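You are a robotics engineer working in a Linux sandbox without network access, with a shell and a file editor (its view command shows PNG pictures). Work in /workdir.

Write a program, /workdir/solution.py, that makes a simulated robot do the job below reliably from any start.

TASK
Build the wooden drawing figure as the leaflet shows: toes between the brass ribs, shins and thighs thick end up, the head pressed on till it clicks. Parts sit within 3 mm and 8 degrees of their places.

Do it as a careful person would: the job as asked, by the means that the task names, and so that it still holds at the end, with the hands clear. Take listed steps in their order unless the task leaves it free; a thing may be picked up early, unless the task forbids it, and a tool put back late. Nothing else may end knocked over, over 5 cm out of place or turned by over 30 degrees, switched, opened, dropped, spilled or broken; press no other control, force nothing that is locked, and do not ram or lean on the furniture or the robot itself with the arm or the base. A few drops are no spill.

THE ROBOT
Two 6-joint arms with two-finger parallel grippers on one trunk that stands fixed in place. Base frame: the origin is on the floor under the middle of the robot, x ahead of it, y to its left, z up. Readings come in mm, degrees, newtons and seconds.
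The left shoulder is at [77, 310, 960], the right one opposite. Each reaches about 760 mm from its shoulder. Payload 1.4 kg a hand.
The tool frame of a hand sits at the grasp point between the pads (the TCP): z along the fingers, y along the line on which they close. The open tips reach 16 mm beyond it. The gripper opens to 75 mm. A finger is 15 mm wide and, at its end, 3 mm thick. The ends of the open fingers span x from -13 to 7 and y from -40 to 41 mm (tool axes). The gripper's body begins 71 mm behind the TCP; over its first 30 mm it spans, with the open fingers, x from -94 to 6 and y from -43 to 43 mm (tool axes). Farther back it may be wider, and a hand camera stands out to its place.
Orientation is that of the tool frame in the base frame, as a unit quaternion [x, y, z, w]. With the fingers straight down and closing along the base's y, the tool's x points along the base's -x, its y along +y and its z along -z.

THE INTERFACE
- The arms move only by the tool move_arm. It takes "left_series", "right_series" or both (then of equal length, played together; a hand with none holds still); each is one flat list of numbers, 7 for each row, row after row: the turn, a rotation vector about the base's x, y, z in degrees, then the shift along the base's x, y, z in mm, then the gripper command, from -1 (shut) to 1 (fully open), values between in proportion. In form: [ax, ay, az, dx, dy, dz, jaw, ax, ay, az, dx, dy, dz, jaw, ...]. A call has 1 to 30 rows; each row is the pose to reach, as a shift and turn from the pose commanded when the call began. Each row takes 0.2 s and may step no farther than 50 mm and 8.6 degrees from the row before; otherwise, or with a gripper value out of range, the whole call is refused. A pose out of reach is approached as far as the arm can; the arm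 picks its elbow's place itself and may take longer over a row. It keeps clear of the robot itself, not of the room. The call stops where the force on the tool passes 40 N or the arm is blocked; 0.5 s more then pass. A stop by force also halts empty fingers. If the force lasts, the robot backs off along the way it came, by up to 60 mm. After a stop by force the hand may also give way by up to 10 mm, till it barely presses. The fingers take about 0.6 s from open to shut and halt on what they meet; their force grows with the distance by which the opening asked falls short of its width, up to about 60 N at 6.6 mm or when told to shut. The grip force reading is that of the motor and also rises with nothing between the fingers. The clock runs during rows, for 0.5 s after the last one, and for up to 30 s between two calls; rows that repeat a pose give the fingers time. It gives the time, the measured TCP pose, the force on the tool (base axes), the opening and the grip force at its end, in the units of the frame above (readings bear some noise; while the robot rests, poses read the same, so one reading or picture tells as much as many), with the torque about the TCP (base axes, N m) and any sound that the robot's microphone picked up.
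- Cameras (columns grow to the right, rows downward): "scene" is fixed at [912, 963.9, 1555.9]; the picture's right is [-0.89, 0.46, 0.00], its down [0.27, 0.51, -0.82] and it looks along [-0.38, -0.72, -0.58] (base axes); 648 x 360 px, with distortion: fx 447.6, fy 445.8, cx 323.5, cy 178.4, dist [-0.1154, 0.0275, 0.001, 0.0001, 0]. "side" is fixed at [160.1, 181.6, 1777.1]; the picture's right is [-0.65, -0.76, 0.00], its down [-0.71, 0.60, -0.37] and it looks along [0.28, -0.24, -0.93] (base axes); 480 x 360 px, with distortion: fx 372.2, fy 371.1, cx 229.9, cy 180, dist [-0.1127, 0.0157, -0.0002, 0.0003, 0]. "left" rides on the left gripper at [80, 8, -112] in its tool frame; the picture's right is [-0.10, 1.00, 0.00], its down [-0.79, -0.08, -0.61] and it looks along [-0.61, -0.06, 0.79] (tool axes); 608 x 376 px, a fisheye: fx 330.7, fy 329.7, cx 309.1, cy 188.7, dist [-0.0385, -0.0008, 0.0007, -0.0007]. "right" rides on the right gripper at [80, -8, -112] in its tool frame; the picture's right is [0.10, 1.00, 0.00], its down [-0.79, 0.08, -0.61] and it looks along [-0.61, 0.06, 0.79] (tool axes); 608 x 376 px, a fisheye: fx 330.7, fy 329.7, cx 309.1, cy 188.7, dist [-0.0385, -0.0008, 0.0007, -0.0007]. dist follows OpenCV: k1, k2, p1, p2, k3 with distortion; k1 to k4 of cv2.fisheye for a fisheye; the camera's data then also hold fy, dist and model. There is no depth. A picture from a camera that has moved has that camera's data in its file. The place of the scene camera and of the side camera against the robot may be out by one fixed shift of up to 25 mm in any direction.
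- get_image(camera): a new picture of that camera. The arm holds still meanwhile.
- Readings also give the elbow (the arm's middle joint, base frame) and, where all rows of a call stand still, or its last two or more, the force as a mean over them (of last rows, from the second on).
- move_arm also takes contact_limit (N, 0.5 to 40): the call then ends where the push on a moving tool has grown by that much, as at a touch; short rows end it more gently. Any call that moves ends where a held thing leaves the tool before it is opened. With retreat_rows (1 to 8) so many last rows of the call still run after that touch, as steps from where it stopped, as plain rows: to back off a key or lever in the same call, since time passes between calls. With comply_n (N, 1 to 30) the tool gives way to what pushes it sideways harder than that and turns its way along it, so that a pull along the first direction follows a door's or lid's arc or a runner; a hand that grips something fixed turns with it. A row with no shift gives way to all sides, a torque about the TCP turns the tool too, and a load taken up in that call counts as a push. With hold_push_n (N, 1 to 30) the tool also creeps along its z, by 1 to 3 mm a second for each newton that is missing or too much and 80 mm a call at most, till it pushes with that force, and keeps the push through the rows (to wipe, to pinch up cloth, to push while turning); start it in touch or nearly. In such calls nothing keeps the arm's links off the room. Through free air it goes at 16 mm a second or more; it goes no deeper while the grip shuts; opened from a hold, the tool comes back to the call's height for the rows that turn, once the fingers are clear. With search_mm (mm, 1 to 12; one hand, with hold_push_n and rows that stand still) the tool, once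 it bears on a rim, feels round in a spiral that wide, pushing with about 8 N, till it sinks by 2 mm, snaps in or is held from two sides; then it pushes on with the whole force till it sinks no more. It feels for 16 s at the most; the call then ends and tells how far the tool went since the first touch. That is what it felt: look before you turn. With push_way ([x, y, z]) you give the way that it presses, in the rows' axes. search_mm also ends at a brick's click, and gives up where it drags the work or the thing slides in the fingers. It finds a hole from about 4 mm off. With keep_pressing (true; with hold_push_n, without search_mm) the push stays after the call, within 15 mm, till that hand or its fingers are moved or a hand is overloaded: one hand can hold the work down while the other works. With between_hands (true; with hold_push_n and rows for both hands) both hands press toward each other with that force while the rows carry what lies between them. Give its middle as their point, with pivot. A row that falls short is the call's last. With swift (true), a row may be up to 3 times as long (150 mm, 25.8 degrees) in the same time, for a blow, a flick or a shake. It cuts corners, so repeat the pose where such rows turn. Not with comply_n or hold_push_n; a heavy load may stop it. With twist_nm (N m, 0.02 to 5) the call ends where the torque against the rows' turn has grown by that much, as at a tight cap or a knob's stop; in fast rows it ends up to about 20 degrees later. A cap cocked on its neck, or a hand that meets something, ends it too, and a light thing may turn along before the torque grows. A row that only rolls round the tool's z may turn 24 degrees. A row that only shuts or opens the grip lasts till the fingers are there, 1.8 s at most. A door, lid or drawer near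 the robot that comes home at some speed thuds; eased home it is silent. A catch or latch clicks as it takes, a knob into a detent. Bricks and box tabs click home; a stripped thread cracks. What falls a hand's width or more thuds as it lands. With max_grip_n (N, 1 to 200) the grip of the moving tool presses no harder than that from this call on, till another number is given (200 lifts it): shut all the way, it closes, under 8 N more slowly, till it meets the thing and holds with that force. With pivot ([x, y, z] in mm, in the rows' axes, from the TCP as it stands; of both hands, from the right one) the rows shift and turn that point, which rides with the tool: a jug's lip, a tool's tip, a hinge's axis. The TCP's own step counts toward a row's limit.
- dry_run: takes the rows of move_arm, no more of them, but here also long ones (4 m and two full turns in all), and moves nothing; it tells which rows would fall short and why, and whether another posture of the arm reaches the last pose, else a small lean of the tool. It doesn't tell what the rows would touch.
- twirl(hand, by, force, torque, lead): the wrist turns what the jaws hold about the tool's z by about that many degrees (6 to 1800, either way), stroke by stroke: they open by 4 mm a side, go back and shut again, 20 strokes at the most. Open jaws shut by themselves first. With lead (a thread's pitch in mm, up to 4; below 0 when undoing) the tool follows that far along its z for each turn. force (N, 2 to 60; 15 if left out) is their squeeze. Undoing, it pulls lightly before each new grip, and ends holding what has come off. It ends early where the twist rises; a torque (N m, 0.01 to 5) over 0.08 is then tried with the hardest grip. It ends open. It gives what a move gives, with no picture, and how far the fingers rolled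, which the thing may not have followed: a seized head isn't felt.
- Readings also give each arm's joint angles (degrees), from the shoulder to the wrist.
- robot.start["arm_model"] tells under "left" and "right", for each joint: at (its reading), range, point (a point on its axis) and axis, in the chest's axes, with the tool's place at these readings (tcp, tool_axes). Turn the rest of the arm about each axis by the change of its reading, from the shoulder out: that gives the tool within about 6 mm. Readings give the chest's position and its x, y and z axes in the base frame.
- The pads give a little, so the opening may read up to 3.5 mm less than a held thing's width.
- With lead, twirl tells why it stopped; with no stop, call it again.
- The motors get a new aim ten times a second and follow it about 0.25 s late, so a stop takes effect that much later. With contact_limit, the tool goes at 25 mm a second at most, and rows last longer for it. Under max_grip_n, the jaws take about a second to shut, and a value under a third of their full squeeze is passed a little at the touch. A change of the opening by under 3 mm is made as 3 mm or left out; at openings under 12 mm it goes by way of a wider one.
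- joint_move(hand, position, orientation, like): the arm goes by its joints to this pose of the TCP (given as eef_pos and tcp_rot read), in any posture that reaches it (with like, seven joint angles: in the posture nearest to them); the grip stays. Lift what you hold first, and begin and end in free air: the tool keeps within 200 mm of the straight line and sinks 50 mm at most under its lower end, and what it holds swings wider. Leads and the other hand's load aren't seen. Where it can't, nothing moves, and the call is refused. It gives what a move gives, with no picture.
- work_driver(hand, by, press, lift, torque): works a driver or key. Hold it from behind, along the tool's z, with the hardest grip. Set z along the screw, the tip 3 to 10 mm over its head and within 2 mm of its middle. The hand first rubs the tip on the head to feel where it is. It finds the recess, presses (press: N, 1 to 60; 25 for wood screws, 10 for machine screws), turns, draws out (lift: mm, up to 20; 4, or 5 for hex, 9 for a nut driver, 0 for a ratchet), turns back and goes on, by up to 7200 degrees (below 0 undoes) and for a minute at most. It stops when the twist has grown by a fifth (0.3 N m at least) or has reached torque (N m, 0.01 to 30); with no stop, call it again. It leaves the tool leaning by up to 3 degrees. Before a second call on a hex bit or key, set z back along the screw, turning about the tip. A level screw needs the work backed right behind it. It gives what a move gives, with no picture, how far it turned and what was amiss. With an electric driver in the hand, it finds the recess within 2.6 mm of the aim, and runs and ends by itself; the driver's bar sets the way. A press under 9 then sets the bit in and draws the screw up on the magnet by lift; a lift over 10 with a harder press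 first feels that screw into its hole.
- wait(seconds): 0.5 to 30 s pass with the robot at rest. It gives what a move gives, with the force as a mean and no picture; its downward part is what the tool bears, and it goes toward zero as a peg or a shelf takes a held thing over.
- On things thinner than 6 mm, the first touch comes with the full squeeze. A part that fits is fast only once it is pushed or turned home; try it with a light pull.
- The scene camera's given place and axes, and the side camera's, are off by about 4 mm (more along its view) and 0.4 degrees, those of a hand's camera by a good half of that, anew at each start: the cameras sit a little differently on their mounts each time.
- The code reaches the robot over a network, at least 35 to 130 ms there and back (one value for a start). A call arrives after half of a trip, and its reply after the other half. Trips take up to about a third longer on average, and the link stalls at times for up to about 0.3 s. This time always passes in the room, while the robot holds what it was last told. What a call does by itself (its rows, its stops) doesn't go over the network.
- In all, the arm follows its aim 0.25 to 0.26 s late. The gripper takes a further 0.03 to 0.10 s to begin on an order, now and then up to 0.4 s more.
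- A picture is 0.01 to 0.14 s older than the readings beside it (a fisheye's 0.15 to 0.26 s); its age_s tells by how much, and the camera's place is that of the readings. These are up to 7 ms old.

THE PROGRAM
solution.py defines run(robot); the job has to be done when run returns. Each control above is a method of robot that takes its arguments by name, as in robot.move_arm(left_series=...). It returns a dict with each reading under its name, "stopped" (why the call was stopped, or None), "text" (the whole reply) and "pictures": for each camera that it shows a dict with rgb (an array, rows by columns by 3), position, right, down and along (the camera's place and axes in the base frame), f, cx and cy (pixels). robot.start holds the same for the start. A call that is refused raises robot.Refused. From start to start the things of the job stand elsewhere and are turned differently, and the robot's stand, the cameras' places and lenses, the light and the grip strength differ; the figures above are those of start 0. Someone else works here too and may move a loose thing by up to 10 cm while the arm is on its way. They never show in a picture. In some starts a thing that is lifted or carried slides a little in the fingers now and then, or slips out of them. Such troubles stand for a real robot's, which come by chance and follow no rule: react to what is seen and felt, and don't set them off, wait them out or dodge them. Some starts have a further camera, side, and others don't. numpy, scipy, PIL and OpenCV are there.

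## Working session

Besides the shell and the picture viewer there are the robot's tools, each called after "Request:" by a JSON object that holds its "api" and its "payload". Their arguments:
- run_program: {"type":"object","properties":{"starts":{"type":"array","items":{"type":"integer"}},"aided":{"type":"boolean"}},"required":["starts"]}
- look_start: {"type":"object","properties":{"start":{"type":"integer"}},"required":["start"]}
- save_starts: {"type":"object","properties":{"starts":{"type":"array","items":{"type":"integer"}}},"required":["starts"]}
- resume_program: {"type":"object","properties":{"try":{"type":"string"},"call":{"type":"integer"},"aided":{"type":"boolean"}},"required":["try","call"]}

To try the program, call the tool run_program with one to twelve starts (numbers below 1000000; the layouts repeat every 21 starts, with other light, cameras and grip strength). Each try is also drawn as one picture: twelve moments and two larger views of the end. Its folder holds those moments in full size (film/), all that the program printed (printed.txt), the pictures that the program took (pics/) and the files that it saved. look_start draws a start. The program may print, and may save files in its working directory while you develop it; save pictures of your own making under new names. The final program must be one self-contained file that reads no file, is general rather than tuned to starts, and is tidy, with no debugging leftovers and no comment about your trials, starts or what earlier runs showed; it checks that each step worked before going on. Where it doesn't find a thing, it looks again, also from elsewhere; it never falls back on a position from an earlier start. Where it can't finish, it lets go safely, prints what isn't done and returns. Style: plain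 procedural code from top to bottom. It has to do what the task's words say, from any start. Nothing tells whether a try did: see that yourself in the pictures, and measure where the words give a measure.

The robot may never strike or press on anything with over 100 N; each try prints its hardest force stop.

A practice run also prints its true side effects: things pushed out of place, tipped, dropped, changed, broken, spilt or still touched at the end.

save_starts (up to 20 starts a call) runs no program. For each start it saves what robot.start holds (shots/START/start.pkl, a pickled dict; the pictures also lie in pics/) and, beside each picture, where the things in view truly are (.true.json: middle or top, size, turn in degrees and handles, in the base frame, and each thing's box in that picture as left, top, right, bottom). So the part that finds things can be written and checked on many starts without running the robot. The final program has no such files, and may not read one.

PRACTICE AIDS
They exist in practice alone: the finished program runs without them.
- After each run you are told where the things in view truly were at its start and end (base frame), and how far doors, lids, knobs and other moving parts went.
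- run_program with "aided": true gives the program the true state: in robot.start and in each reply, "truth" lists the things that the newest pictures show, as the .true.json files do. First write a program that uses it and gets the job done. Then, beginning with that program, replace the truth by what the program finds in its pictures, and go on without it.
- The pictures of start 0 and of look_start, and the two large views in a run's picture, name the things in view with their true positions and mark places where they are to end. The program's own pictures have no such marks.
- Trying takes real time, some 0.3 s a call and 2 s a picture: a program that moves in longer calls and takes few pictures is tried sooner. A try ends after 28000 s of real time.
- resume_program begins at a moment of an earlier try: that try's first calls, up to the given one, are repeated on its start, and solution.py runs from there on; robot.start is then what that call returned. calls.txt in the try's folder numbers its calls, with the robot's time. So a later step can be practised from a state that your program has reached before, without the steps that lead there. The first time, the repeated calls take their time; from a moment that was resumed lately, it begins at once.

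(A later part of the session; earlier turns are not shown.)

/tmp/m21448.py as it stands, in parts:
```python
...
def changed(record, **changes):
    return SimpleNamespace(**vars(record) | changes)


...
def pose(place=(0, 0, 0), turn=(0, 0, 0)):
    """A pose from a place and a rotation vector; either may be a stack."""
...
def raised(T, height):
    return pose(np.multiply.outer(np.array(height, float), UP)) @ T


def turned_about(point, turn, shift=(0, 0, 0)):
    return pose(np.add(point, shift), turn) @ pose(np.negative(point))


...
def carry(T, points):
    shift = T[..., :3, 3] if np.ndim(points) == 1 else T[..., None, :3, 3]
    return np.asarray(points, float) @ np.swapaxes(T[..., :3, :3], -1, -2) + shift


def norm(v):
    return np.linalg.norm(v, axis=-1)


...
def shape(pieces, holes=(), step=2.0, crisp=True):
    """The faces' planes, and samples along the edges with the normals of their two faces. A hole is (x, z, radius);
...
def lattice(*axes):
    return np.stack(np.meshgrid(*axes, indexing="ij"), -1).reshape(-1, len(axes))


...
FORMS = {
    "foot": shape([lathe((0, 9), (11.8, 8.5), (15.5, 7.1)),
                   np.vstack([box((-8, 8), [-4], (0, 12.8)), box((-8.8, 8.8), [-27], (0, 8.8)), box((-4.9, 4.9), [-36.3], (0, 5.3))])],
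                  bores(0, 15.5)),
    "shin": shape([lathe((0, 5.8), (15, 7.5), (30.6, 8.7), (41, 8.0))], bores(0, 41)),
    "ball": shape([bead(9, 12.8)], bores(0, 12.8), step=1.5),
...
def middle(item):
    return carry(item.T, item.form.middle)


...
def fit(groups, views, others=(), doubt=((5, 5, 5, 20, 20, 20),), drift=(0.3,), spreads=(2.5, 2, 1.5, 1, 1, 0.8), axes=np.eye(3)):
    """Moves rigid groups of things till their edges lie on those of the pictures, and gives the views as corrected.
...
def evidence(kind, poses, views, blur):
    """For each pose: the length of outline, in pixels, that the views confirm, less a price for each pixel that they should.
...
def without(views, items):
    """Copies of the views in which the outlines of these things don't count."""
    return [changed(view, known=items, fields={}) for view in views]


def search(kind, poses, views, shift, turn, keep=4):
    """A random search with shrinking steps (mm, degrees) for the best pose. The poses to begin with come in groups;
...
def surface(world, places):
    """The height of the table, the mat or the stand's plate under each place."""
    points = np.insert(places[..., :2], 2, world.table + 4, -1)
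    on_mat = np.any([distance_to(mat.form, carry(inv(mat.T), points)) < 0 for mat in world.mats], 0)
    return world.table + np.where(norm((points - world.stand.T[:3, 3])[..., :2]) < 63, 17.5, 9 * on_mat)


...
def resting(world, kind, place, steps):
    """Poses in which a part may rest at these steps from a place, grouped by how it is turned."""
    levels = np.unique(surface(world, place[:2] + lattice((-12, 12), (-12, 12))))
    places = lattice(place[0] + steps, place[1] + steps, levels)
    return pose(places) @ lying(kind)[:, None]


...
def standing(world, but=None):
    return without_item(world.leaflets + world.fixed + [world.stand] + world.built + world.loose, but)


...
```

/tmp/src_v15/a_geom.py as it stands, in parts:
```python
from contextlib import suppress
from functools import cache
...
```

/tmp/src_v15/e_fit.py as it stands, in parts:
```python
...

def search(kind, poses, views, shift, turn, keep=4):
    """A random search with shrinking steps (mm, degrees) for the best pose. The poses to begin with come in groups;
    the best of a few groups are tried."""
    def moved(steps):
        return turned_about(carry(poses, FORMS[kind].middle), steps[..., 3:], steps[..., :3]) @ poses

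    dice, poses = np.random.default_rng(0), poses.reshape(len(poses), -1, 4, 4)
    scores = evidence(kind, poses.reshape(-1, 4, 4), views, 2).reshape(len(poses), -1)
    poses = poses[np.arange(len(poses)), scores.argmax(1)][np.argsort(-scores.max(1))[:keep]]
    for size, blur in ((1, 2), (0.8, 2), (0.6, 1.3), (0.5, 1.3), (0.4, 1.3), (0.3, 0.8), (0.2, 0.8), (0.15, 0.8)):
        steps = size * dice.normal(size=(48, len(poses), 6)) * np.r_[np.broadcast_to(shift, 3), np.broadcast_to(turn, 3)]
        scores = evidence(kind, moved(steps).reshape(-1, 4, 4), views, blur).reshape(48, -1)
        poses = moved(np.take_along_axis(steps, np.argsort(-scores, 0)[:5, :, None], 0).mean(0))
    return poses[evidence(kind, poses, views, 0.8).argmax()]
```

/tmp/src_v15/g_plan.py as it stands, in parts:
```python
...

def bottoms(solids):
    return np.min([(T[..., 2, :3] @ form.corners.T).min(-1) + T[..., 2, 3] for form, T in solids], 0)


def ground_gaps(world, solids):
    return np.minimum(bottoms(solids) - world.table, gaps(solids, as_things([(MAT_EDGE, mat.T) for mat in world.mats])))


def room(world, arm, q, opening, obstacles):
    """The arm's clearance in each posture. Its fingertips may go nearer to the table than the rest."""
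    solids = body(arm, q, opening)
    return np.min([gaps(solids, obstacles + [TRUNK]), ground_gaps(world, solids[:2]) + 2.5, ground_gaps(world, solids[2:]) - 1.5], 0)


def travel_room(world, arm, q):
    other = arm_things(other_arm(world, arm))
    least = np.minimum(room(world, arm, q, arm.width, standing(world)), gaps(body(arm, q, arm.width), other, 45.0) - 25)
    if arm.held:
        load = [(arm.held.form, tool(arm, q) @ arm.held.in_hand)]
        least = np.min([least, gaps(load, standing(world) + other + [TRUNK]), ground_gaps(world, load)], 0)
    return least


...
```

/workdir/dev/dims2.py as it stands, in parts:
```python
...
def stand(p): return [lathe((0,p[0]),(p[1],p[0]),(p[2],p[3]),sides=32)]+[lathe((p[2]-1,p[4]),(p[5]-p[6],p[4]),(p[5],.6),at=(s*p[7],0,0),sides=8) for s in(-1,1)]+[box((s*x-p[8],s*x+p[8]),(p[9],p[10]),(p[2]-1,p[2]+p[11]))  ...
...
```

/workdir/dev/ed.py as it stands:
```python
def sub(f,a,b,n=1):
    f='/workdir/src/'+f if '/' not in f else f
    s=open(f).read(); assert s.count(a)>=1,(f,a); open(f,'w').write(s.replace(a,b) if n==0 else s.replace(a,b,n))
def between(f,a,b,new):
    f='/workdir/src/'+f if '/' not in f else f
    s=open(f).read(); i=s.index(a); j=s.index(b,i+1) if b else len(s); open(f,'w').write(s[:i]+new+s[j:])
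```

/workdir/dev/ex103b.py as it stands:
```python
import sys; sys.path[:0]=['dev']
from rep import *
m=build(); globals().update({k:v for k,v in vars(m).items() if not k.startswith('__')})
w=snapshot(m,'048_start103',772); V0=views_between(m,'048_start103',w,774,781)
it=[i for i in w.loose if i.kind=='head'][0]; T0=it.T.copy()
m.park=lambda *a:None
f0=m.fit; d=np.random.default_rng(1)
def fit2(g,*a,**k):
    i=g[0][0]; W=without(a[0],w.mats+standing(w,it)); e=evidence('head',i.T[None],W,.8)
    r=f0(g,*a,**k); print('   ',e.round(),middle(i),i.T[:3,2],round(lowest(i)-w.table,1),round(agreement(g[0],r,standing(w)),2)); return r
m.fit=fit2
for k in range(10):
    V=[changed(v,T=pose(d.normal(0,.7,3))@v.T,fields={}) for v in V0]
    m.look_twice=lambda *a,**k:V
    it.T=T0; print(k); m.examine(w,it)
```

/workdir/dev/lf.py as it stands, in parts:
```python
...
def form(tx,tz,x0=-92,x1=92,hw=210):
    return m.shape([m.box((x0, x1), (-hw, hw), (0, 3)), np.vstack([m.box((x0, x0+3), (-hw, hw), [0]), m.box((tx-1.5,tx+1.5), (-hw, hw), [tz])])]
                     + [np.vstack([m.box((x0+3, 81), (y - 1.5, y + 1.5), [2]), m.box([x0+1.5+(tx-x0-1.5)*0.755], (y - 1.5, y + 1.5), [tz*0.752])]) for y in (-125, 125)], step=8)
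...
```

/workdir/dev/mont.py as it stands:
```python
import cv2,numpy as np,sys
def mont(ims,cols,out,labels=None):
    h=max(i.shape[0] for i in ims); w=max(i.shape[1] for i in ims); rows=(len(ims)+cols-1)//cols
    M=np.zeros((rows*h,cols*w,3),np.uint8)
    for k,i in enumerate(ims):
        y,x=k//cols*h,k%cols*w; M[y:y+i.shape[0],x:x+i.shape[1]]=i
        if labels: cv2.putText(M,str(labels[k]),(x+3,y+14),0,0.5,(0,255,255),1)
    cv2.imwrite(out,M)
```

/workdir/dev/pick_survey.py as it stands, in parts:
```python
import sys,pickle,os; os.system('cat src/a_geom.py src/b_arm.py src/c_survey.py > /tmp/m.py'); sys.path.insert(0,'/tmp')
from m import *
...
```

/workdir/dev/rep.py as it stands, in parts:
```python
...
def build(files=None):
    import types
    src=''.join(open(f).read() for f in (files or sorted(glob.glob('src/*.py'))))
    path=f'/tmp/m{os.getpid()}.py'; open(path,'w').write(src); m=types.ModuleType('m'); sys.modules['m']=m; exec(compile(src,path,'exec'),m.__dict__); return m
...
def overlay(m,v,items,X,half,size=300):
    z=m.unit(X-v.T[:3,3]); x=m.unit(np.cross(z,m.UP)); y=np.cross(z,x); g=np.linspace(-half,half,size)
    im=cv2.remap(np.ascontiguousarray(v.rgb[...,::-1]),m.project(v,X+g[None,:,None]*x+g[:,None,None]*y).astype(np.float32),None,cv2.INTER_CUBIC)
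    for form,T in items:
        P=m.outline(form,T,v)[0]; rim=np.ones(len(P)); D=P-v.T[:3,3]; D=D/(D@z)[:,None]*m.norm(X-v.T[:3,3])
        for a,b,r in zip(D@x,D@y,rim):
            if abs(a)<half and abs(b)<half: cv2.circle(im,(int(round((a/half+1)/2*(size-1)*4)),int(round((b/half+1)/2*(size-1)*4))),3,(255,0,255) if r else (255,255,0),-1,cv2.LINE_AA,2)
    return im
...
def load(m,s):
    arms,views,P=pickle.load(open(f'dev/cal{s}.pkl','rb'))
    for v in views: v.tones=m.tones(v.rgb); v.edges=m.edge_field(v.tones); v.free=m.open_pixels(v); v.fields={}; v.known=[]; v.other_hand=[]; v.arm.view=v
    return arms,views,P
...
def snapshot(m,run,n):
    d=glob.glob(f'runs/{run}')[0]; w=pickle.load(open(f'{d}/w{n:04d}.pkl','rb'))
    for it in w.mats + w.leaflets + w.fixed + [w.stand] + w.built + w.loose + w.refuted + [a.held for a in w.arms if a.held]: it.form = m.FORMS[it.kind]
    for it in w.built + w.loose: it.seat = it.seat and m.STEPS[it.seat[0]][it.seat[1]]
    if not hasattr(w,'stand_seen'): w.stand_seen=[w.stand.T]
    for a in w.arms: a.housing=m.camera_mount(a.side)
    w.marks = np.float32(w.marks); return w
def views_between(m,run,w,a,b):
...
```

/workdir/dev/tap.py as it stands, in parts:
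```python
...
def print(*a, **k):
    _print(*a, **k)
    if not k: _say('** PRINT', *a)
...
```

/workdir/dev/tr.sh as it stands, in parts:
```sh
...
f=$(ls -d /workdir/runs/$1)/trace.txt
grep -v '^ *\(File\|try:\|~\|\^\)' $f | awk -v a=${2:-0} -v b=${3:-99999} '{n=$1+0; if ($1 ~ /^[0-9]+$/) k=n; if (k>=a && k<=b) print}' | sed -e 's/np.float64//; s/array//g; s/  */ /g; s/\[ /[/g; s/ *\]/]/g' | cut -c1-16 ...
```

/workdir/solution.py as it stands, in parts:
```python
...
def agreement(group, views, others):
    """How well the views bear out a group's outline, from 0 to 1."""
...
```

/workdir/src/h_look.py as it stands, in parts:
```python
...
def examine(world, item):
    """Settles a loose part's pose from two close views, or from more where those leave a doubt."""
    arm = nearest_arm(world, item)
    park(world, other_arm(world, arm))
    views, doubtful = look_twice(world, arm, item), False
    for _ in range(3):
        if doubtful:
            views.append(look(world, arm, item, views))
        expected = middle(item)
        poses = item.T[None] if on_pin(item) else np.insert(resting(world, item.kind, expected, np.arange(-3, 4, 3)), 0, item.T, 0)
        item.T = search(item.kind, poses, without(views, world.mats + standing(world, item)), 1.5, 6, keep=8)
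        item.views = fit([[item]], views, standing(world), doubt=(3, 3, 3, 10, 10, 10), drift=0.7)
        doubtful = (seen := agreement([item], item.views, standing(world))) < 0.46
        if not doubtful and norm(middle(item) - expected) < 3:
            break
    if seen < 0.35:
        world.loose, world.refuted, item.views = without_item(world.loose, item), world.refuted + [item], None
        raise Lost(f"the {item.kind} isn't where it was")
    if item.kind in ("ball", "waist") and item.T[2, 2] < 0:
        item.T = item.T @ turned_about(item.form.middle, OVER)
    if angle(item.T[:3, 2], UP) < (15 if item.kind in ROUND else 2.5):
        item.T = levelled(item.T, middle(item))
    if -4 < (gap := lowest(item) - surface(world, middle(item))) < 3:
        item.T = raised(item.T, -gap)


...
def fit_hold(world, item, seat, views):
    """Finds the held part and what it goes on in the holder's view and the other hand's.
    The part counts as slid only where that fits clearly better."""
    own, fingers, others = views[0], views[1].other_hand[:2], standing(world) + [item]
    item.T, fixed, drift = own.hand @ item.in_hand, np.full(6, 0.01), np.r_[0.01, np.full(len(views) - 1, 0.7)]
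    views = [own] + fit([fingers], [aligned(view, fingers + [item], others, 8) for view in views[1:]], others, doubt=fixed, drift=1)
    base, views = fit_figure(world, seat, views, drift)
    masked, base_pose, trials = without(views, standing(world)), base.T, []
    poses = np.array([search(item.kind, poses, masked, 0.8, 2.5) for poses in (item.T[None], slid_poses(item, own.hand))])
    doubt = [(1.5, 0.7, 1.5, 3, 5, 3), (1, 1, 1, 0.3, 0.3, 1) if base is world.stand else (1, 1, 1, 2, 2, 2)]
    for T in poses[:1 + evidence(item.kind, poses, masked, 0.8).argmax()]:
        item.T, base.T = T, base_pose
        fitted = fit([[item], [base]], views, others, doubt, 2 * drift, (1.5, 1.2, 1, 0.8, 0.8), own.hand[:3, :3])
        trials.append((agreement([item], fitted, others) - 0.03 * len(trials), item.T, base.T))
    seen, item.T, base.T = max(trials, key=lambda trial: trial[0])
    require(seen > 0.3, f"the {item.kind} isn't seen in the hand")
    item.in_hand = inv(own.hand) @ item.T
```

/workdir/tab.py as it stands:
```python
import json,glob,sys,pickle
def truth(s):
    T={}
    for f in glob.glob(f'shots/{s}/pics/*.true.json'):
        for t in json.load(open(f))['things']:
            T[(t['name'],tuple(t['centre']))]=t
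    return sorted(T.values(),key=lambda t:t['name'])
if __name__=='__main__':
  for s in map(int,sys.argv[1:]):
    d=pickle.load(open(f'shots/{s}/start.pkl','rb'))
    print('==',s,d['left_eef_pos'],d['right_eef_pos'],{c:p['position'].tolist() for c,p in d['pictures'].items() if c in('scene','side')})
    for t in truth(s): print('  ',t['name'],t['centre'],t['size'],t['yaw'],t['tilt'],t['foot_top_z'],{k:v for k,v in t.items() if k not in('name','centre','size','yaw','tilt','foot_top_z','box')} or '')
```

```bash
cd /workdir; python3 - <<'E'
import sys; sys.path[:0]=['dev']
from ed import *
sub('h_look.py','masked, base_pose, trials =','masked, base_pose, guesses =')
sub('h_look.py','trials.append((agreement([item], fitted, others) - 0.03 * len(trials), item.T, base.T))','guesses.append((agreement([item], fitted, others) - 0.03 * len(guesses), item.T, base.T))')
sub('h_look.py','max(trials, key=lambda trial: trial[0])','max(guesses, key=lambda guess: guess[0])')
sub('a_geom.py','from contextlib import suppress','''"""Builds the wooden drawing figure on its stand.

The hand cameras survey the table, and the kit's known shapes are fitted to the edges in their pictures. Each part is then
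looked at closely, taken, measured over its rod or pin by the other hand's camera, put on, and checked in its seat.
"""
from contextlib import suppress''')
E
sed -i 's/m.look_twice=lambda \*a,\*\*k:V$/m.look_twice=lambda *a,**k:list(V); X=iter(EX); m.look=lambda *a:next(X)/; s/^m.park=lambda \*a:None$/m.park=lambda *a:None; EX=views_between(m,"048_start103",snapshot(m,"048_start103",1195) if os.path.exists("runs\/048_start103\/w1195.pkl") else w,1197,1203)/' dev/ex103b.py; python3 dev/ex103b.py | sed -n 10,40p; cat src/*.py > solution.py; python3 -c "import solution"; awk 'length>140' solution.py | head -3; rm -rf /tmp/src_v16; cp -r src /tmp/src_v16
```

```text
3
    [80.] [628.99 -20.35 730.59] [ 0.07 -0.98  0.2 ] -5.1 0.41
    [105.] [631.02 -21.01 729.4 ] [ 0.2  -0.96  0.18] -6.1 0.39
    [98.] [630.16 -20.4  730.19] [-0.48  0.88 -0.03] -5.4 0.36
4
    [78.] [626.29 -22.72 733.29] [ 0.77 -0.64  0.05] -2.0 0.37
    [117.] [627.75 -22.79 731.46] [ 0.77 -0.64 -0.03] -4.0 0.36
    [109.] [626.74 -23.37 732.78] [ 0.8  -0.61 -0.  ] -2.6 0.32
Traceback (most recent call last):
  File "/workdir/dev/ex103b.py", line 15, in <module>
    it.T=T0; print(k); m.examine(w,it)
                       ~~~~~~~~~^^^^^^
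  File "/tmp/m21511.py", line 1599, in examine
    raise Lost(f"the {item.kind} isn't where it was")
m.Lost: the head isn't where it was
```

```bash
cd /workdir; cat > dev/ex103c.py <<'E'
import sys; sys.path[:0]=['dev']
from rep import *
m=build(); globals().update({k:v for k,v in vars(m).items() if not k.startswith('__')})
w=snapshot(m,'048_start103',772); V=views_between(m,'048_start103',w,774,781)+views_between(m,'048_start103',w,1197,1203)
it=[i for i in w.loose if i.kind=='head'][0]; T0=it.T
W=without(V,w.mats+standing(w,it))
R=search('head',T0[None],W[:2],1,4); it.T=R; fit([[it]],V[:2],standing(w),doubt=(3,3,3,10,10,10),drift=.7); R=it.T
for v in W:
    print(v.arm.name,v.call,v.T[:3,3],[ (dz,evidence('head',raised(R,dz)[None],[v],2).round()[0],evidence('head',raised(R,dz)[None],[v],.8).round()[0]) for dz in (-8,-6,-4,-2,-1,0,1,2)])
cv2.imwrite('/tmp/a.png',np.hstack([overlay(m,v,[(it.form,R)],middle(it),35,250) for v in V]))
E
python3 dev/ex103c.py | sed 's/np.float64//g'
```

```text
right 777 [ 504.36 -118.75  804.36] [(-8, (51.0), (25.0)), (-6, (40.0), (9.0)), (-4, (28.0), (6.0)), (-2, (34.0), (1.0)), (-1, (40.0), (26.0)), (0, (47.0), (32.0)), (1, (35.0), (18.0)), (2, (23.0), (-0.0))]
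right 780 [473.08  12.   803.77] [(-8, (47.0), (25.0)), (-6, (39.0), (21.0)), (-4, (22.0), (6.0)), (-2, (16.0), (-3.0)), (-1, (27.0), (12.0)), (0, (34.0), (34.0)), (1, (27.0), (19.0)), (2, (15.0), (3.0))]
right 1199 [ 505.69 -116.91  804.53] [(-8, (70.0), (41.0)), (-6, (31.0), (-5.0)), (-4, (23.0), (5.0)), (-2, (24.0), (-2.0)), (-1, (27.0), (16.0)), (0, (27.0), (14.0)), (1, (14.0), (-8.0)), (2, (-2.0), (-19.0))]
right 1202 [460.94  -0.53 770.36] [(-8, (15.0), (-5.0)), (-6, (24.0), (10.0)), (-4, (24.0), (6.0)), (-2, (21.0), (-0.0)), (-1, (14.0), (-11.0)), (0, (28.0), (17.0)), (1, (35.0), (42.0)), (2, (20.0), (7.0))]
```

View /tmp/a.png

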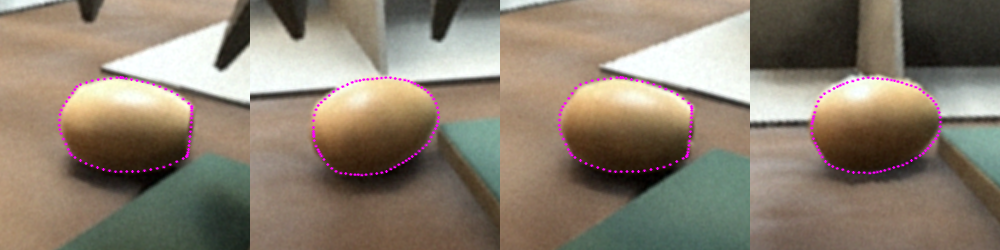

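```bash
cd /workdir; cat > dev/gap.py <<'E'
import sys,re; sys.path[:0]=['dev']
from rep import *
m=build(); G=[]
for d in sorted(glob.glob('runs/04[2-8]*')):
    fs=sorted(glob.glob(d+'/w*.pkl'))
    if not fs: continue
    t=snapshot(m,d[5:],int(fs[0][-8:-4])).table
    for l in open(d+'/trace.txt'):
        r=re.search(r'examine (shin|thigh|ball|pelvis|chest|waist|head) conf (\S+) \[(.*?)\] tilt (\S+)',l)
        if r and float(r[2])>.47 and float(r[4])<6:
            z=float(r[3].split()[2])-t; G.append(min(z,z-9,key=abs))
print(len(G),np.histogram(G,np.arange(-5,5.5,1)))
E
python3 dev/gap.py; python3 - <<'E'
import sys; sys.path[:0]=['dev']
from ed import *
between('e_fit.py','def search(',None,'''def bottoms(solids):
    return np.min([(T[..., 2, :3] @ form.corners.T).min(-1) + T[..., 2, 3] for form, T in solids], 0)


def search(kind, poses, views, shift, turn, keep=4, floor=-np.inf):
    """A random search with shrinking steps (mm, degrees) for the best pose above a floor. The poses to begin with come in groups;
    the best of a few groups are tried."""
    def moved(steps):
        return turned_about(carry(poses, FORMS[kind].middle), steps[..., 3:], steps[..., :3]) @ poses

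    def merit(stack, blur):
        sunk = np.maximum(floor - bottoms([(FORMS[kind], stack)]), 0) if floor > 0 else 0
        return evidence(kind, stack.reshape(-1, 4, 4), views, blur).reshape(stack.shape[:-2]) - 6 * len(views) * sunk

    dice, poses = np.random.default_rng(0), poses.reshape(len(poses), -1, 4, 4)
    scores = merit(poses, 2)
    poses = poses[np.arange(len(poses)), scores.argmax(1)][np.argsort(-scores.max(1))[:keep]]
    for size, blur in ((1, 2), (0.8, 2), (0.6, 1.3), (0.5, 1.3), (0.4, 1.3), (0.3, 0.8), (0.2, 0.8), (0.15, 0.8)):
        steps = size * dice.normal(size=(48, len(poses), 6)) * np.r_[np.broadcast_to(shift, 3), np.broadcast_to(turn, 3)]
        poses = moved(np.take_along_axis(steps, np.argsort(-merit(moved(steps), blur), 0)[:5, :, None], 0).mean(0))
    return poses[merit(poses, 0.8).argmax()]
''')
sub('e_fit.py','floor=-np.inf','floor=None')
sub('e_fit.py','sunk = np.maximum(floor - bottoms([(FORMS[kind], stack)]), 0) if floor > 0 else 0','sunk = 0 if floor is None else np.maximum(floor - bottoms([(FORMS[kind], stack)]), 0)')
between('g_plan.py','def bottoms(solids):','def ground_gaps','')
sub('h_look.py','''        item.T = search(item.kind, poses, without(views, world.mats + standing(world, item)), 1.5, 6, keep=8)
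''','''        floor = surface(world, expected[:2] + lattice((-12, 12), (-12, 12))).min() - 2.5
        item.T = search(item.kind, poses, without(views, world.mats + standing(world, item)), 1.5, 6, keep=8, floor=floor)
''')
E
python3 dev/ex103b.py; python3 dev/ex87.py
```

```text
312 (array([  0,   0,   0,   3,  21,  95, 146,  43,   4,   0]), array([-5., -4., -3., -2., -1.,  0.,  1.,  2.,  3.,  4.,  5.]))
0
    [88.] [628.06 -19.68 737.96] [-0.44  0.9   0.  ] 2.3 0.57
    [88.] [628.  -19.7 738. ] [-0.44  0.9   0.  ] 2.4 0.57
1
    [80.] [627.75 -20.02 738.28] [-0.47  0.88  0.02] 2.7 0.57
    [92.] [627.78 -19.99 738.27] [-0.46  0.89  0.02] 2.7 0.57
2
    [89.] [627.97 -20.18 737.62] [-0.47  0.88  0.02] 2.2 0.58
    [89.] [627.91 -20.2  737.67] [-0.47  0.88  0.02] 2.2 0.58
3
    [80.] [625.99 -22.33 734.25] [ 0.82 -0.57  0.  ] -1.2 0.36
    [90.] [627.56 -22.55 733.24] [ 0.76 -0.64  0.07] -2.1 0.37
    [99.] [627.13 -23.19 733.11] [ 0.76 -0.65  0.02] -2.2 0.32
2
[290.55 -96.   737.01] [-0.28  0.96  0.01]
[279.44 -97.77 739.05] [ 0.23 -0.97 -0.05] 0.5360004937164126
[278.83 -97.1  739.53] [-0.28  0.96  0.02] 0.6622956940134752Traceback (most recent call last):
  File "/workdir/dev/ex103b.py", line 15, in <module>
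    it.T=T0; print(k); m.examine(w,it)
                       ~~~~~~~~~^^^^^^
  File "/tmp/m21568.py", line 1603, in examine
    raise Lost(f"the {item.kind} isn't where it was")
m.Lost: the head isn't where it was
```

```bash
cd /workdir; cat > dev/ex103d.py <<'E'
import sys; sys.path[:0]=['dev']
from rep import *
m=build(); globals().update({k:v for k,v in vars(m).items() if not k.startswith('__')})
w=snapshot(m,'048_start103',772); V0=views_between(m,'048_start103',w,774,781)
it=[i for i in w.loose if i.kind=='head'][0]; T0=it.T.copy(); d=np.random.default_rng(1)
VS=[[changed(v,T=pose(d.normal(0,.7,3))@v.T,fields={}) for v in V0] for k in range(16)]
for name,up,fl,keep in (('old',[0],None,8),('floor2.5',[0],-2.5,8),('floor1',[0],-1,8),('up1.5',[1.5],-1.5,8),('two',[0,2],-1.5,8),('keep16',[0],-1.5,16)):
    out=[]
    for V in VS:
        it.T=T0; P=np.concatenate([raised(resting(w,'head',middle(it),np.arange(-3,4,3)),u) for u in up],1); P=np.insert(P,0,it.T,0)
        it.T=search('head',P,without(V,w.mats+standing(w,it)),1.5,6,keep=keep,floor=None if fl is None else w.table+fl)
        r=fit([[it]],V,standing(w),doubt=(3,3,3,10,10,10),drift=.7); out.append(agreement([it],r,standing(w)))
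    print(name,np.round(out,2))
E
python3 dev/ex103d.py
```

```text
old [0.57 0.57 0.58 0.41 0.37 0.42 0.57 0.57 0.41 0.41 0.57 0.58 0.57 0.57 0.57 0.41]
floor2.5 [0.57 0.57 0.58 0.36 0.37 0.58 0.57 0.57 0.57 0.57 0.57 0.58 0.57 0.57 0.57 0.57]
floor1 [0.57 0.57 0.58 0.36 0.58 0.58 0.57 0.57 0.57 0.57 0.57 0.58 0.57 0.57 0.57 0.57]
up1.5 [0.57 0.57 0.58 0.58 0.58 0.36 0.57 0.57 0.57 0.56 0.57 0.58 0.57 0.57 0.57 0.57]
two [0.57 0.57 0.58 0.36 0.58 0.58 0.57 0.57 0.57 0.57 0.57 0.58 0.57 0.56 0.57 0.57]
keep16 [0.57 0.57 0.58 0.35 0.37 0.36 0.57 0.57 0.57 0.57 0.57 0.58 0.57 0.57 0.57 0.57]
```

```bash
cd /workdir; sed -i 's/lattice((-12, 12), (-12, 12))).min() - 2.5/lattice((-12, 12), (-12, 12))).min() - 1.5/' src/h_look.py; python3 dev/ex87.py; cat src/*.py > solution.py; python3 -c "import solution"; awk 'length>140' solution.py | head -3; rm -rf /tmp/src_v16; cp -r src /tmp/src_v16; grep -c TAP solution.py; python3 -m pyflakes solution.py 2>&1 | head -5
```

```text
2
[290.55 -96.   737.01] [-0.28  0.96  0.01]
[279.44 -97.77 739.05] [ 0.23 -0.97 -0.05] 0.5360004937164115
[278.83 -97.1  739.53] [-0.28  0.96  0.02] 0.6622956940134727
0
python3.13: No module named pyflakes
```

Request:
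{"api": "run_program", "payload": {"starts": [200,201,202,203,204]}}

```text
start 200: the program ran to its end; ended at 2907 s after 1214 calls; force stops 0; side effects: none; picture: runs/049_start200/film.png
truly, at the start (base frame, mm): figure stand middle [482.0, -18.0, 817.0], turned 14.0 degrees; wooden foot middle [284.0, -4.0, 738.0], turned 73.0 degrees; wooden foot middle [382.0, 102.0, 747.0], turned 168.0 degrees; wooden shin middle [368.0, 197.0, 759.0], turned 70.0 degrees; wooden shin middle [446.0, 304.0, 759.0], turned -85.0 degrees; small joint ball middle [291.0, 316.0, 736.0], turned 56.0 degrees; small joint ball middle [512.0, 101.0, 745.0], turned 156.0 degrees; wooden thigh middle [525.0, 190.0, 766.0], turned -85.0 degrees; wooden thigh middle [381.0, 238.0, 766.0], turned -85.0 degrees; small joint ball middle [386.0, 382.0, 736.0], turned 5.0 degrees; small joint ball middle [262.0, 258.0, 736.0], turned 14.0 degrees; wooden pelvis middle [378.0, -245.0, 790.0], turned -163.0 degrees; large waist ball middle [276.0, -272.0, 738.0], turned 163.0 degrees; wooden chest middle [414.0, -487.0, 759.0], turned 161.0 degrees; wooden arm middle [501.0, -318.0, 811.0], turned -89.0 degrees; wooden arm middle [499.0, -264.0, 811.0], turned 91.0 degrees
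truly, at the end (base frame, mm): figure stand middle [482.0, -18.0, 817.0], turned 14.0 degrees; wooden foot middle [503.0, -27.0, 756.0], turned 11.0 degrees; wooden foot middle [468.0, -36.0, 756.0], turned 15.0 degrees; wooden shin middle [465.0, -23.0, 784.0], turned 37.0 degrees; wooden shin middle [500.0, -15.0, 784.0], turned -122.0 degrees; small joint ball middle [464.0, -23.0, 878.0], turned 60.0 degrees; small joint ball middle [499.0, -14.0, 811.0], turned 41.0 degrees; wooden thigh middle [499.0, -13.0, 845.0], turned -86.0 degrees; wooden thigh middle [465.0, -23.0, 845.0], turned -168.0 degrees; small joint ball middle [464.0, -23.0, 811.0], turned 25.0 degrees; small joint ball middle [500.0, -13.0, 878.0], turned -42.0 degrees; wooden pelvis middle [482.0, -18.0, 935.0], turned -166.0 degrees; large waist ball middle [482.0, -18.0, 920.0], turned -150.0 degrees; wooden chest middle [483.0, -17.0, 957.0], turned -168.0 degrees; wooden arm middle [435.0, -28.0, 916.0], turned -168.0 degrees; wooden arm middle [530.0, -7.0, 916.0], turned 12.0 degrees
Setback: the ball isn't where it was
The figure is built.

start 201: the program ran to its end; ended at 2811 s after 1209 calls; force stops 0; side effects: none; picture: runs/049_start201/film.png
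truly, at the start (base frame, mm): figure stand middle [470.0, -29.0, 817.0], turned 85.0 degrees; wooden foot middle [529.0, 416.0, 738.0], turned -174.0 degrees; wooden foot middle [510.0, 217.0, 747.0], turned -2.0 degrees; wooden shin middle [460.0, 185.0, 759.0], turned -90.0 degrees; wooden shin middle [530.0, 305.0, 759.0], turned -90.0 degrees; small joint ball middle [407.0, 178.0, 739.0], turned -180.0 degrees; small joint ball middle [371.0, 22.0, 736.0], turned -56.0 degrees; wooden thigh middle [596.0, 169.0, 766.0], turned 44.0 degrees; wooden thigh middle [460.0, 245.0, 766.0], turned -90.0 degrees; small joint ball middle [388.0, 358.0, 736.0], turned 166.0 degrees; small joint ball middle [594.0, 50.0, 736.0], turned -125.0 degrees; wooden pelvis middle [372.0, -260.0, 739.0], turned -111.0 degrees; large waist ball middle [579.0, -198.0, 747.0], turned 50.0 degrees; wooden chest middle [483.0, -495.0, 759.0], turned 172.0 degrees; wooden arm middle [622.0, -331.0, 811.0], turned -90.0 degrees; wooden arm middle [622.0, -276.0, 811.0], turned 90.0 degrees
truly, at the end (base frame, mm): figure stand middle [470.0, -29.0, 817.0], turned 85.0 degrees; wooden foot middle [485.0, -11.0, 756.0], turned 86.0 degrees; wooden foot middle [482.0, -48.0, 756.0], turned 85.0 degrees; wooden shin middle [472.0, -11.0, 784.0], turned -152.0 degrees; wooden shin middle [468.0, -46.0, 784.0], turned -67.0 degrees; small joint ball middle [468.0, -46.0, 878.0], turned 162.0 degrees; small joint ball middle [471.0, -10.0, 878.0], turned -23.0 degrees; wooden thigh middle [468.0, -47.0, 845.0], turned -44.0 degrees; wooden thigh middle [472.0, -10.0, 845.0], turned -71.0 degrees; small joint ball middle [468.0, -47.0, 811.0], turned 100.0 degrees; small joint ball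 middle [472.0, -11.0, 811.0], turned -135.0 degrees; wooden pelvis middle [470.0, -28.0, 935.0], turned -95.0 degrees; large waist ball middle [471.0, -28.0, 920.0], turned 94.0 degrees; wooden chest middle [470.0, -28.0, 957.0], turned -95.0 degrees; wooden arm middle [466.0, -76.0, 916.0], turned -95.0 degrees; wooden arm middle [474.0, 20.0, 916.0], turned 85.0 degrees
The figure is built.

start 202: the program ran to its end; ended at 3133 s after 1367 calls; force stops 0; side effects: none; picture: runs/049_start202/film.png
truly, at the start (base frame, mm): figure stand middle [598.0, 49.0, 817.0], turned -97.0 degrees; wooden foot middle [466.0, 492.0, 738.0], turned 166.0 degrees; wooden foot middle [520.0, 323.0, 747.0], turned -67.0 degrees; wooden shin middle [469.0, 267.0, 759.0], turned -86.0 degrees; wooden shin middle [520.0, 407.0, 759.0], turned -32.0 degrees; small joint ball middle [404.0, 7.0, 736.0], turned -33.0 degrees; small joint ball middle [436.0, 251.0, 745.0], turned 50.0 degrees; wooden thigh middle [603.0, 294.0, 766.0], turned 28.0 degrees; wooden thigh middle [465.0, 327.0, 766.0], turned -86.0 degrees; small joint ball middle [386.0, 142.0, 736.0], turned 108.0 degrees; small joint ball middle [649.0, 191.0, 745.0], turned 29.0 degrees; wooden pelvis middle [475.0, 92.0, 781.0], turned 47.0 degrees; large waist ball middle [577.0, -316.0, 743.0], turned -24.0 degrees; wooden chest middle [469.0, -123.0, 768.0], turned -83.0 degrees; wooden arm middle [544.0, -237.0, 811.0], turned -94.0 degrees; wooden arm middle [547.0, -183.0, 811.0], turned 86.0 degrees
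truly, at the end (base frame, mm): figure stand middle [598.0, 49.0, 817.0], turned -97.0 degrees; wooden foot middle [582.0, 32.0, 756.0], turned -95.0 degrees; wooden foot middle [586.0, 68.0, 756.0], turned -99.0 degrees; wooden shin middle [601.0, 66.0, 784.0], turned -150.0 degrees; wooden shin middle [595.0, 30.0, 784.0], turned -19.0 degrees; small joint ball middle [595.0, 30.0, 811.0], turned -71.0 degrees; small joint ball middle [600.0, 67.0, 811.0], turned -12.0 degrees; wooden thigh middle [601.0, 67.0, 845.0], turned -14.0 degrees; wooden thigh middle [596.0, 30.0, 845.0], turned -47.0 degrees; small joint ball middle [601.0, 67.0, 878.0], turned 157.0 degrees; small joint ball middle [596.0, 30.0, 878.0], turned 24.0 degrees; wooden pelvis middle [598.0, 48.0, 935.0], turned 82.0 degrees; large waist ball middle [598.0, 48.0, 920.0], turned 157.0 degrees; wooden chest middle [598.0, 47.0, 957.0], turned -99.0 degrees; wooden arm middle [590.0, 0.0, 916.0], turned -99.0 degrees; wooden arm middle [606.0, 95.0, 916.0], turned 81.0 degrees
Setback: the waist isn't seen in the hand
Setback: the waist doesn't go on
Setback: the waist isn't where it was
The figure is built.

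start 203: the program ran to its end; ended at 2760 s after 1195 calls; force stops 0; side effects: none; picture: runs/049_start203/film.png
truly, at the start (base frame, mm): figure stand middle [467.0, 22.0, 817.0], turned -89.0 degrees; wooden foot middle [434.0, 377.0, 747.0], turned 114.0 degrees; wooden foot middle [601.0, 117.0, 738.0], turned 4.0 degrees; wooden shin middle [410.0, 235.0, 759.0], turned -90.0 degrees; wooden shin middle [480.0, 355.0, 759.0], turned -90.0 degrees; small joint ball middle [332.0, 259.0, 736.0], turned 117.0 degrees; small joint ball middle [381.0, 388.0, 745.0], turned 99.0 degrees; wooden thigh middle [537.0, 237.0, 766.0], turned -11.0 degrees; wooden thigh middle [410.0, 295.0, 766.0], turned -90.0 degrees; small joint ball middle [328.0, 159.0, 736.0], turned 113.0 degrees; small joint ball middle [340.0, 61.0, 736.0], turned -128.0 degrees; wooden pelvis middle [331.0, -196.0, 781.0], turned -146.0 degrees; large waist ball middle [584.0, -438.0, 738.0], turned -104.0 degrees; wooden chest middle [463.0, -428.0, 759.0], turned -164.0 degrees; wooden arm middle [540.0, -282.0, 811.0], turned -90.0 degrees; wooden arm middle [540.0, -228.0, 811.0], turned 90.0 degrees
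truly, at the end (base frame, mm): figure stand middle [467.0, 22.0, 817.0], turned -89.0 degrees; wooden foot middle [454.0, 4.0, 756.0], turned -86.0 degrees; wooden foot middle [453.0, 40.0, 756.0], turned -89.0 degrees; wooden shin middle [467.0, 40.0, 784.0], turned -163.0 degrees; wooden shin middle [467.0, 4.0, 784.0], turned -58.0 degrees; small joint ball middle [467.0, 40.0, 878.0], turned 26.0 degrees; small joint ball middle [466.0, 40.0, 811.0], turned -6.0 degrees; wooden thigh middle [467.0, 40.0, 845.0], turned 2.0 degrees; wooden thigh middle [467.0, 4.0, 845.0], turned -124.0 degrees; small joint ball middle [468.0, 4.0, 811.0], turned 97.0 degrees; small joint ball middle [468.0, 3.0, 878.0], turned -174.0 degrees; wooden pelvis middle [467.0, 22.0, 935.0], turned -89.0 degrees; large waist ball middle [468.0, 22.0, 920.0], turned -50.0 degrees; wooden chest middle [467.0, 23.0, 957.0], turned -89.0 degrees; wooden arm middle [468.0, -26.0, 916.0], turned -89.0 degrees; wooden arm middle [466.0, 71.0, 916.0], turned 91.0 degrees
Setback: the chest isn't where it was
The figure is built.

start 204: the program ran to its end; ended at 3049 s after 1349 calls; force stops 0; side effects: none; picture: runs/049_start204/film.png
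truly, at the start (base frame, mm): figure stand middle [494.0, -53.0, 817.0], turned -176.0 degrees; wooden foot middle [373.0, -110.0, 738.0], turned 170.0 degrees; wooden foot middle [466.0, 324.0, 738.0], turned -44.0 degrees; wooden shin middle [460.0, 135.0, 759.0], turned -90.0 degrees; wooden shin middle [530.0, 255.0, 759.0], turned -90.0 degrees; small joint ball middle [516.0, 330.0, 736.0], turned -24.0 degrees; small joint ball middle [382.0, 62.0, 736.0], turned 138.0 degrees; wooden thigh middle [591.0, 126.0, 766.0], turned -137.0 degrees; wooden thigh middle [460.0, 195.0, 766.0], turned -90.0 degrees; small joint ball middle [624.0, 337.0, 736.0], turned -138.0 degrees; small joint ball middle [375.0, 287.0, 736.0], turned -36.0 degrees; wooden pelvis middle [450.0, -312.0, 790.0], turned 89.0 degrees; large waist ball middle [435.0, -182.0, 738.0], turned 56.0 degrees; wooden chest middle [618.0, -503.0, 759.0], turned 72.0 degrees; wooden arm middle [590.0, -383.0, 811.0], turned -90.0 degrees; wooden arm middle [590.0, -328.0, 811.0], turned 90.0 degrees
truly, at the end (base frame, mm): figure stand middle [494.0, -53.0, 817.0], turned -176.0 degrees; wooden foot middle [510.0, -38.0, 756.0], turned -175.0 degrees; wooden foot middle [475.0, -40.0, 756.0], turned -175.0 degrees; wooden shin middle [477.0, -54.0, 784.0], turned -98.0 degrees; wooden shin middle [512.0, -52.0, 784.0], turned -133.0 degrees; small joint ball middle [475.0, -54.0, 878.0], turned -71.0 degrees; small joint ball middle [476.0, -54.0, 811.0], turned 130.0 degrees; wooden thigh middle [511.0, -52.0, 845.0], turned -109.0 degrees; wooden thigh middle [477.0, -54.0, 845.0], turned -78.0 degrees; small joint ball middle [512.0, -52.0, 878.0], turned 155.0 degrees; small joint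 ball middle [512.0, -51.0, 811.0], turned 34.0 degrees; wooden pelvis middle [495.0, -53.0, 935.0], turned -176.0 degrees; large waist ball middle [494.0, -53.0, 920.0], turned 14.0 degrees; wooden chest middle [495.0, -54.0, 957.0], turned 6.0 degrees; wooden arm middle [543.0, -49.0, 916.0], turned 6.0 degrees; wooden arm middle [447.0, -59.0, 916.0], turned -174.0 degrees
Setback: the head isn't where it was
The figure is built.
```

```bash
cd /workdir; cat > dev/ends.py <<'E'
import sys,glob,os,cv2,re,numpy as np
rows=[]
for d in sys.argv[1:]:
    fs=sorted([f for f in glob.glob(f'runs/{d}/pics/*.png')],key=lambda f:int(os.path.basename(f).split('_')[0]))
    ims=[cv2.imread(f)[::-1,::-1] for f in (fs[-6],fs[-3],fs[-1])]
    ims=[cv2.resize(i[:,100:508],(326,300),interpolation=cv2.INTER_AREA) for i in ims]
    e=cv2.imread(sorted(glob.glob(f'runs/{d}/film/*'))[-1]); h,w=e.shape[:2]
    ims.append(cv2.resize(e[int(.12*h):int(.66*h),int(.38*w):int(.70*w)],(320,300),interpolation=cv2.INTER_CUBIC))
    r=np.hstack(ims).copy(); cv2.putText(r,d,(5,18),0,.6,(0,255,255),2); rows.append(r)
cv2.imwrite('/tmp/a.png',np.vstack(rows))
E
python3 dev/ends.py 049_start200 049_start201 049_start202 049_start203 049_start204; head -c 600 runs/049_start202/calls.txt; grep -il "snap" runs/049_start20*/calls.txt
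```

```text
1 3.6 s move_arm
2 6.6 s move_arm
3 10.9 s move_arm
4 12.0 s wait
5 12.1 s get_image
6 14.7 s move_arm
7 15.8 s wait
8 16.0 s get_image
9 19.6 s move_arm
10 20.7 s wait
11 20.8 s get_image
12 23.7 s move_arm
13 24.8 s wait
14 24.9 s get_image
15 28.1 s move_arm
16 29.3 s wait
17 29.4 s get_image
18 31.2 s move_arm
19 32.4 s wait
20 32.5 s get_image
21 38.1 s move_arm
22 39.2 s wait
23 39.3 s get_image
24 43.0 s move_arm
25 44.1 s wait
26 44.2 s get_image
27 47.5 s move_arm
28 48.5 s wait
29 48.6 s get_image
30 51.3 s move_arm
31 52.4 s wait
32 52.5 s get_image
33 56.0 s move_arm
34 57.1 s wait
```

View /tmp/a.png

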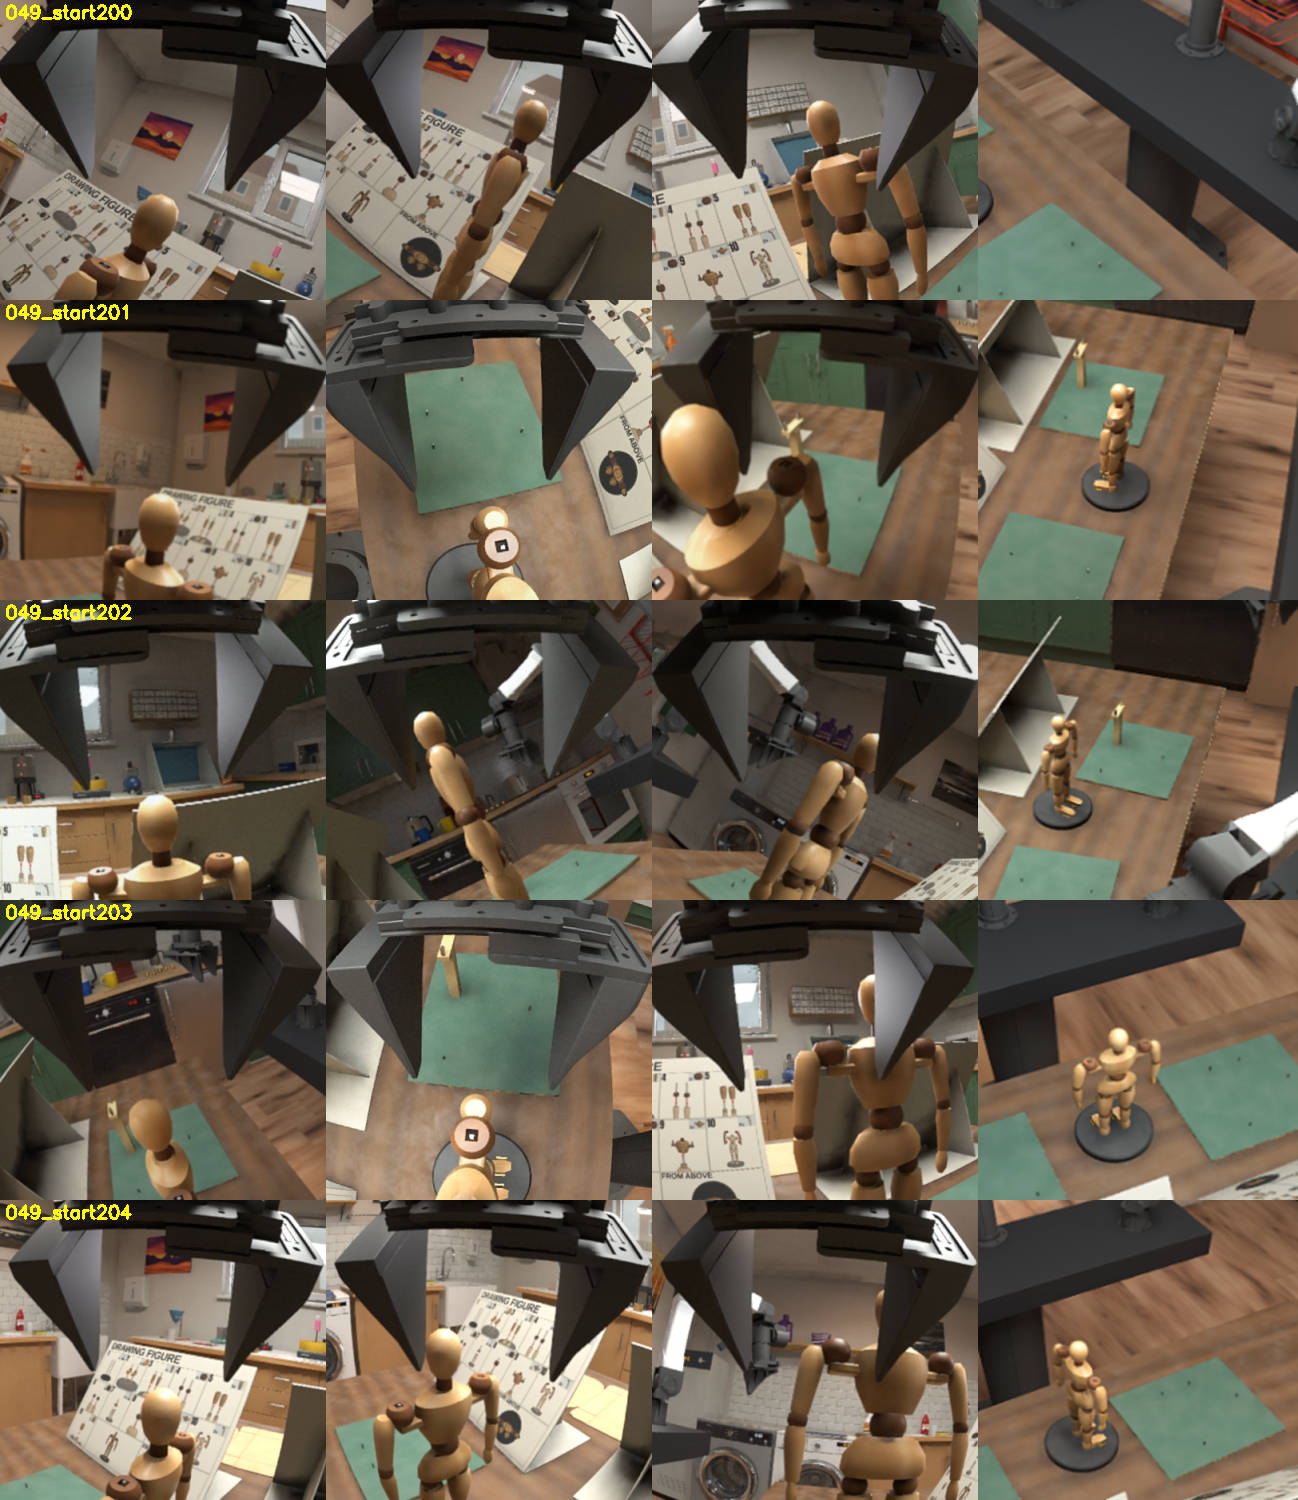

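```bash
cd /workdir; ls runs/049_start200/pics | sed -n '1,6p;60,62p'; cat runs/049_start200/pics/$(ls runs/049_start200/pics | grep json | sed -n 30p) | head -c 700; echo; cat > dev/legs.py <<'E'
import sys,glob,os,cv2,json,numpy as np
def pics(d):
    fs=sorted([f for f in glob.glob(f'runs/{d}/pics/*.png') if not os.path.basename(f).startswith('000')],key=lambda f:int(os.path.basename(f).split('_')[0]))
    return [(f,json.load(open(f[:-4]+'.json'))) for f in fs]
def proj(j,P):
    L=(P-j['position'])@np.array([j['right'],j['down'],j['along']]).T; r=np.hypot(L[...,0],L[...,1])+1e-9; t=np.arctan2(r,L[...,2]); k=j['dist']
    t=t*(1+k[0]*t**2+k[1]*t**4+k[2]*t**6+k[3]*t**8)
    return np.stack([j['cx']+j['f']*t*L[...,0]/r,j['cy']+j['fy']*t*L[...,1]/r],-1)
def crop(f,j,X,hw,hh,k):
    z=X-j['position']; z/=np.linalg.norm(z); x=np.cross(z,(0,0,1)); x/=np.linalg.norm(x); y=np.cross(z,x)
    P=X+np.linspace(-hw,hw,int(2*hw*k))[None,:,None]*x+np.linspace(-hh,hh,int(2*hh*k))[:,None,None]*y
    return cv2.remap(cv2.imread(f),proj(j,P).astype(np.float32),None,cv2.INTER_CUBIC)
if __name__=='__main__':
    out=[]
    for a in sys.argv[1:]:
        d,x,y,yaw=a.split(','); X=np.array([float(x),float(y),825.]); P=pics(d); P=P[int(.55*len(P)):]; n=np.array([-np.sin(np.radians(float(yaw))),np.cos(np.radians(float(yaw))),0]); S=[]
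        for f,j in P:
            v=np.array(j['position'])-X; r=np.linalg.norm(v); uv=proj(j,X+np.array([[0,0,-75],[0,0,55]]))
            S.append((abs(v@n)/r-r/900-abs(v[2])/r)-9*(not((uv>(40,5)).all() and (uv<(570,235)).all())))
        for k in np.argsort(S)[::-1][:2]:
            c=crop(*P[k],X,65,100,1.9); cv2.putText(c,d[4:],(5,18),0,.6,(0,255,255),2); out.append(c)
    cv2.imwrite('/tmp/a.png',np.vstack([np.hstack(out[0::2]),np.hstack(out[1::2])]))
E
python3 dev/legs.py 049_start200,482,-18,14 049_start201,470,-29,85 049_start202,598,49,-97 049_start203,467,22,-89 049_start204,494,-53,-176
```

```text
000_left.json
000_left.png
000_right.json
000_right.png
000_scene.json
000_scene.png
1001_right.png
1009_left.json
1009_left.png
{"position": [297.4, -213.2, 997.8], "right": [-0.7281, 0.6835, -0.052], "down": [-0.2347, -0.1774, 0.9557], "along": [0.644, 0.708, 0.2895], "f": 330.7, "cx": 309.1, "cy": 188.7, "fy": 329.7, "dist": [-0.0385, -0.0008, 0.0007, -0.0007], "model": "fisheye", "age_s": 0.184}
```

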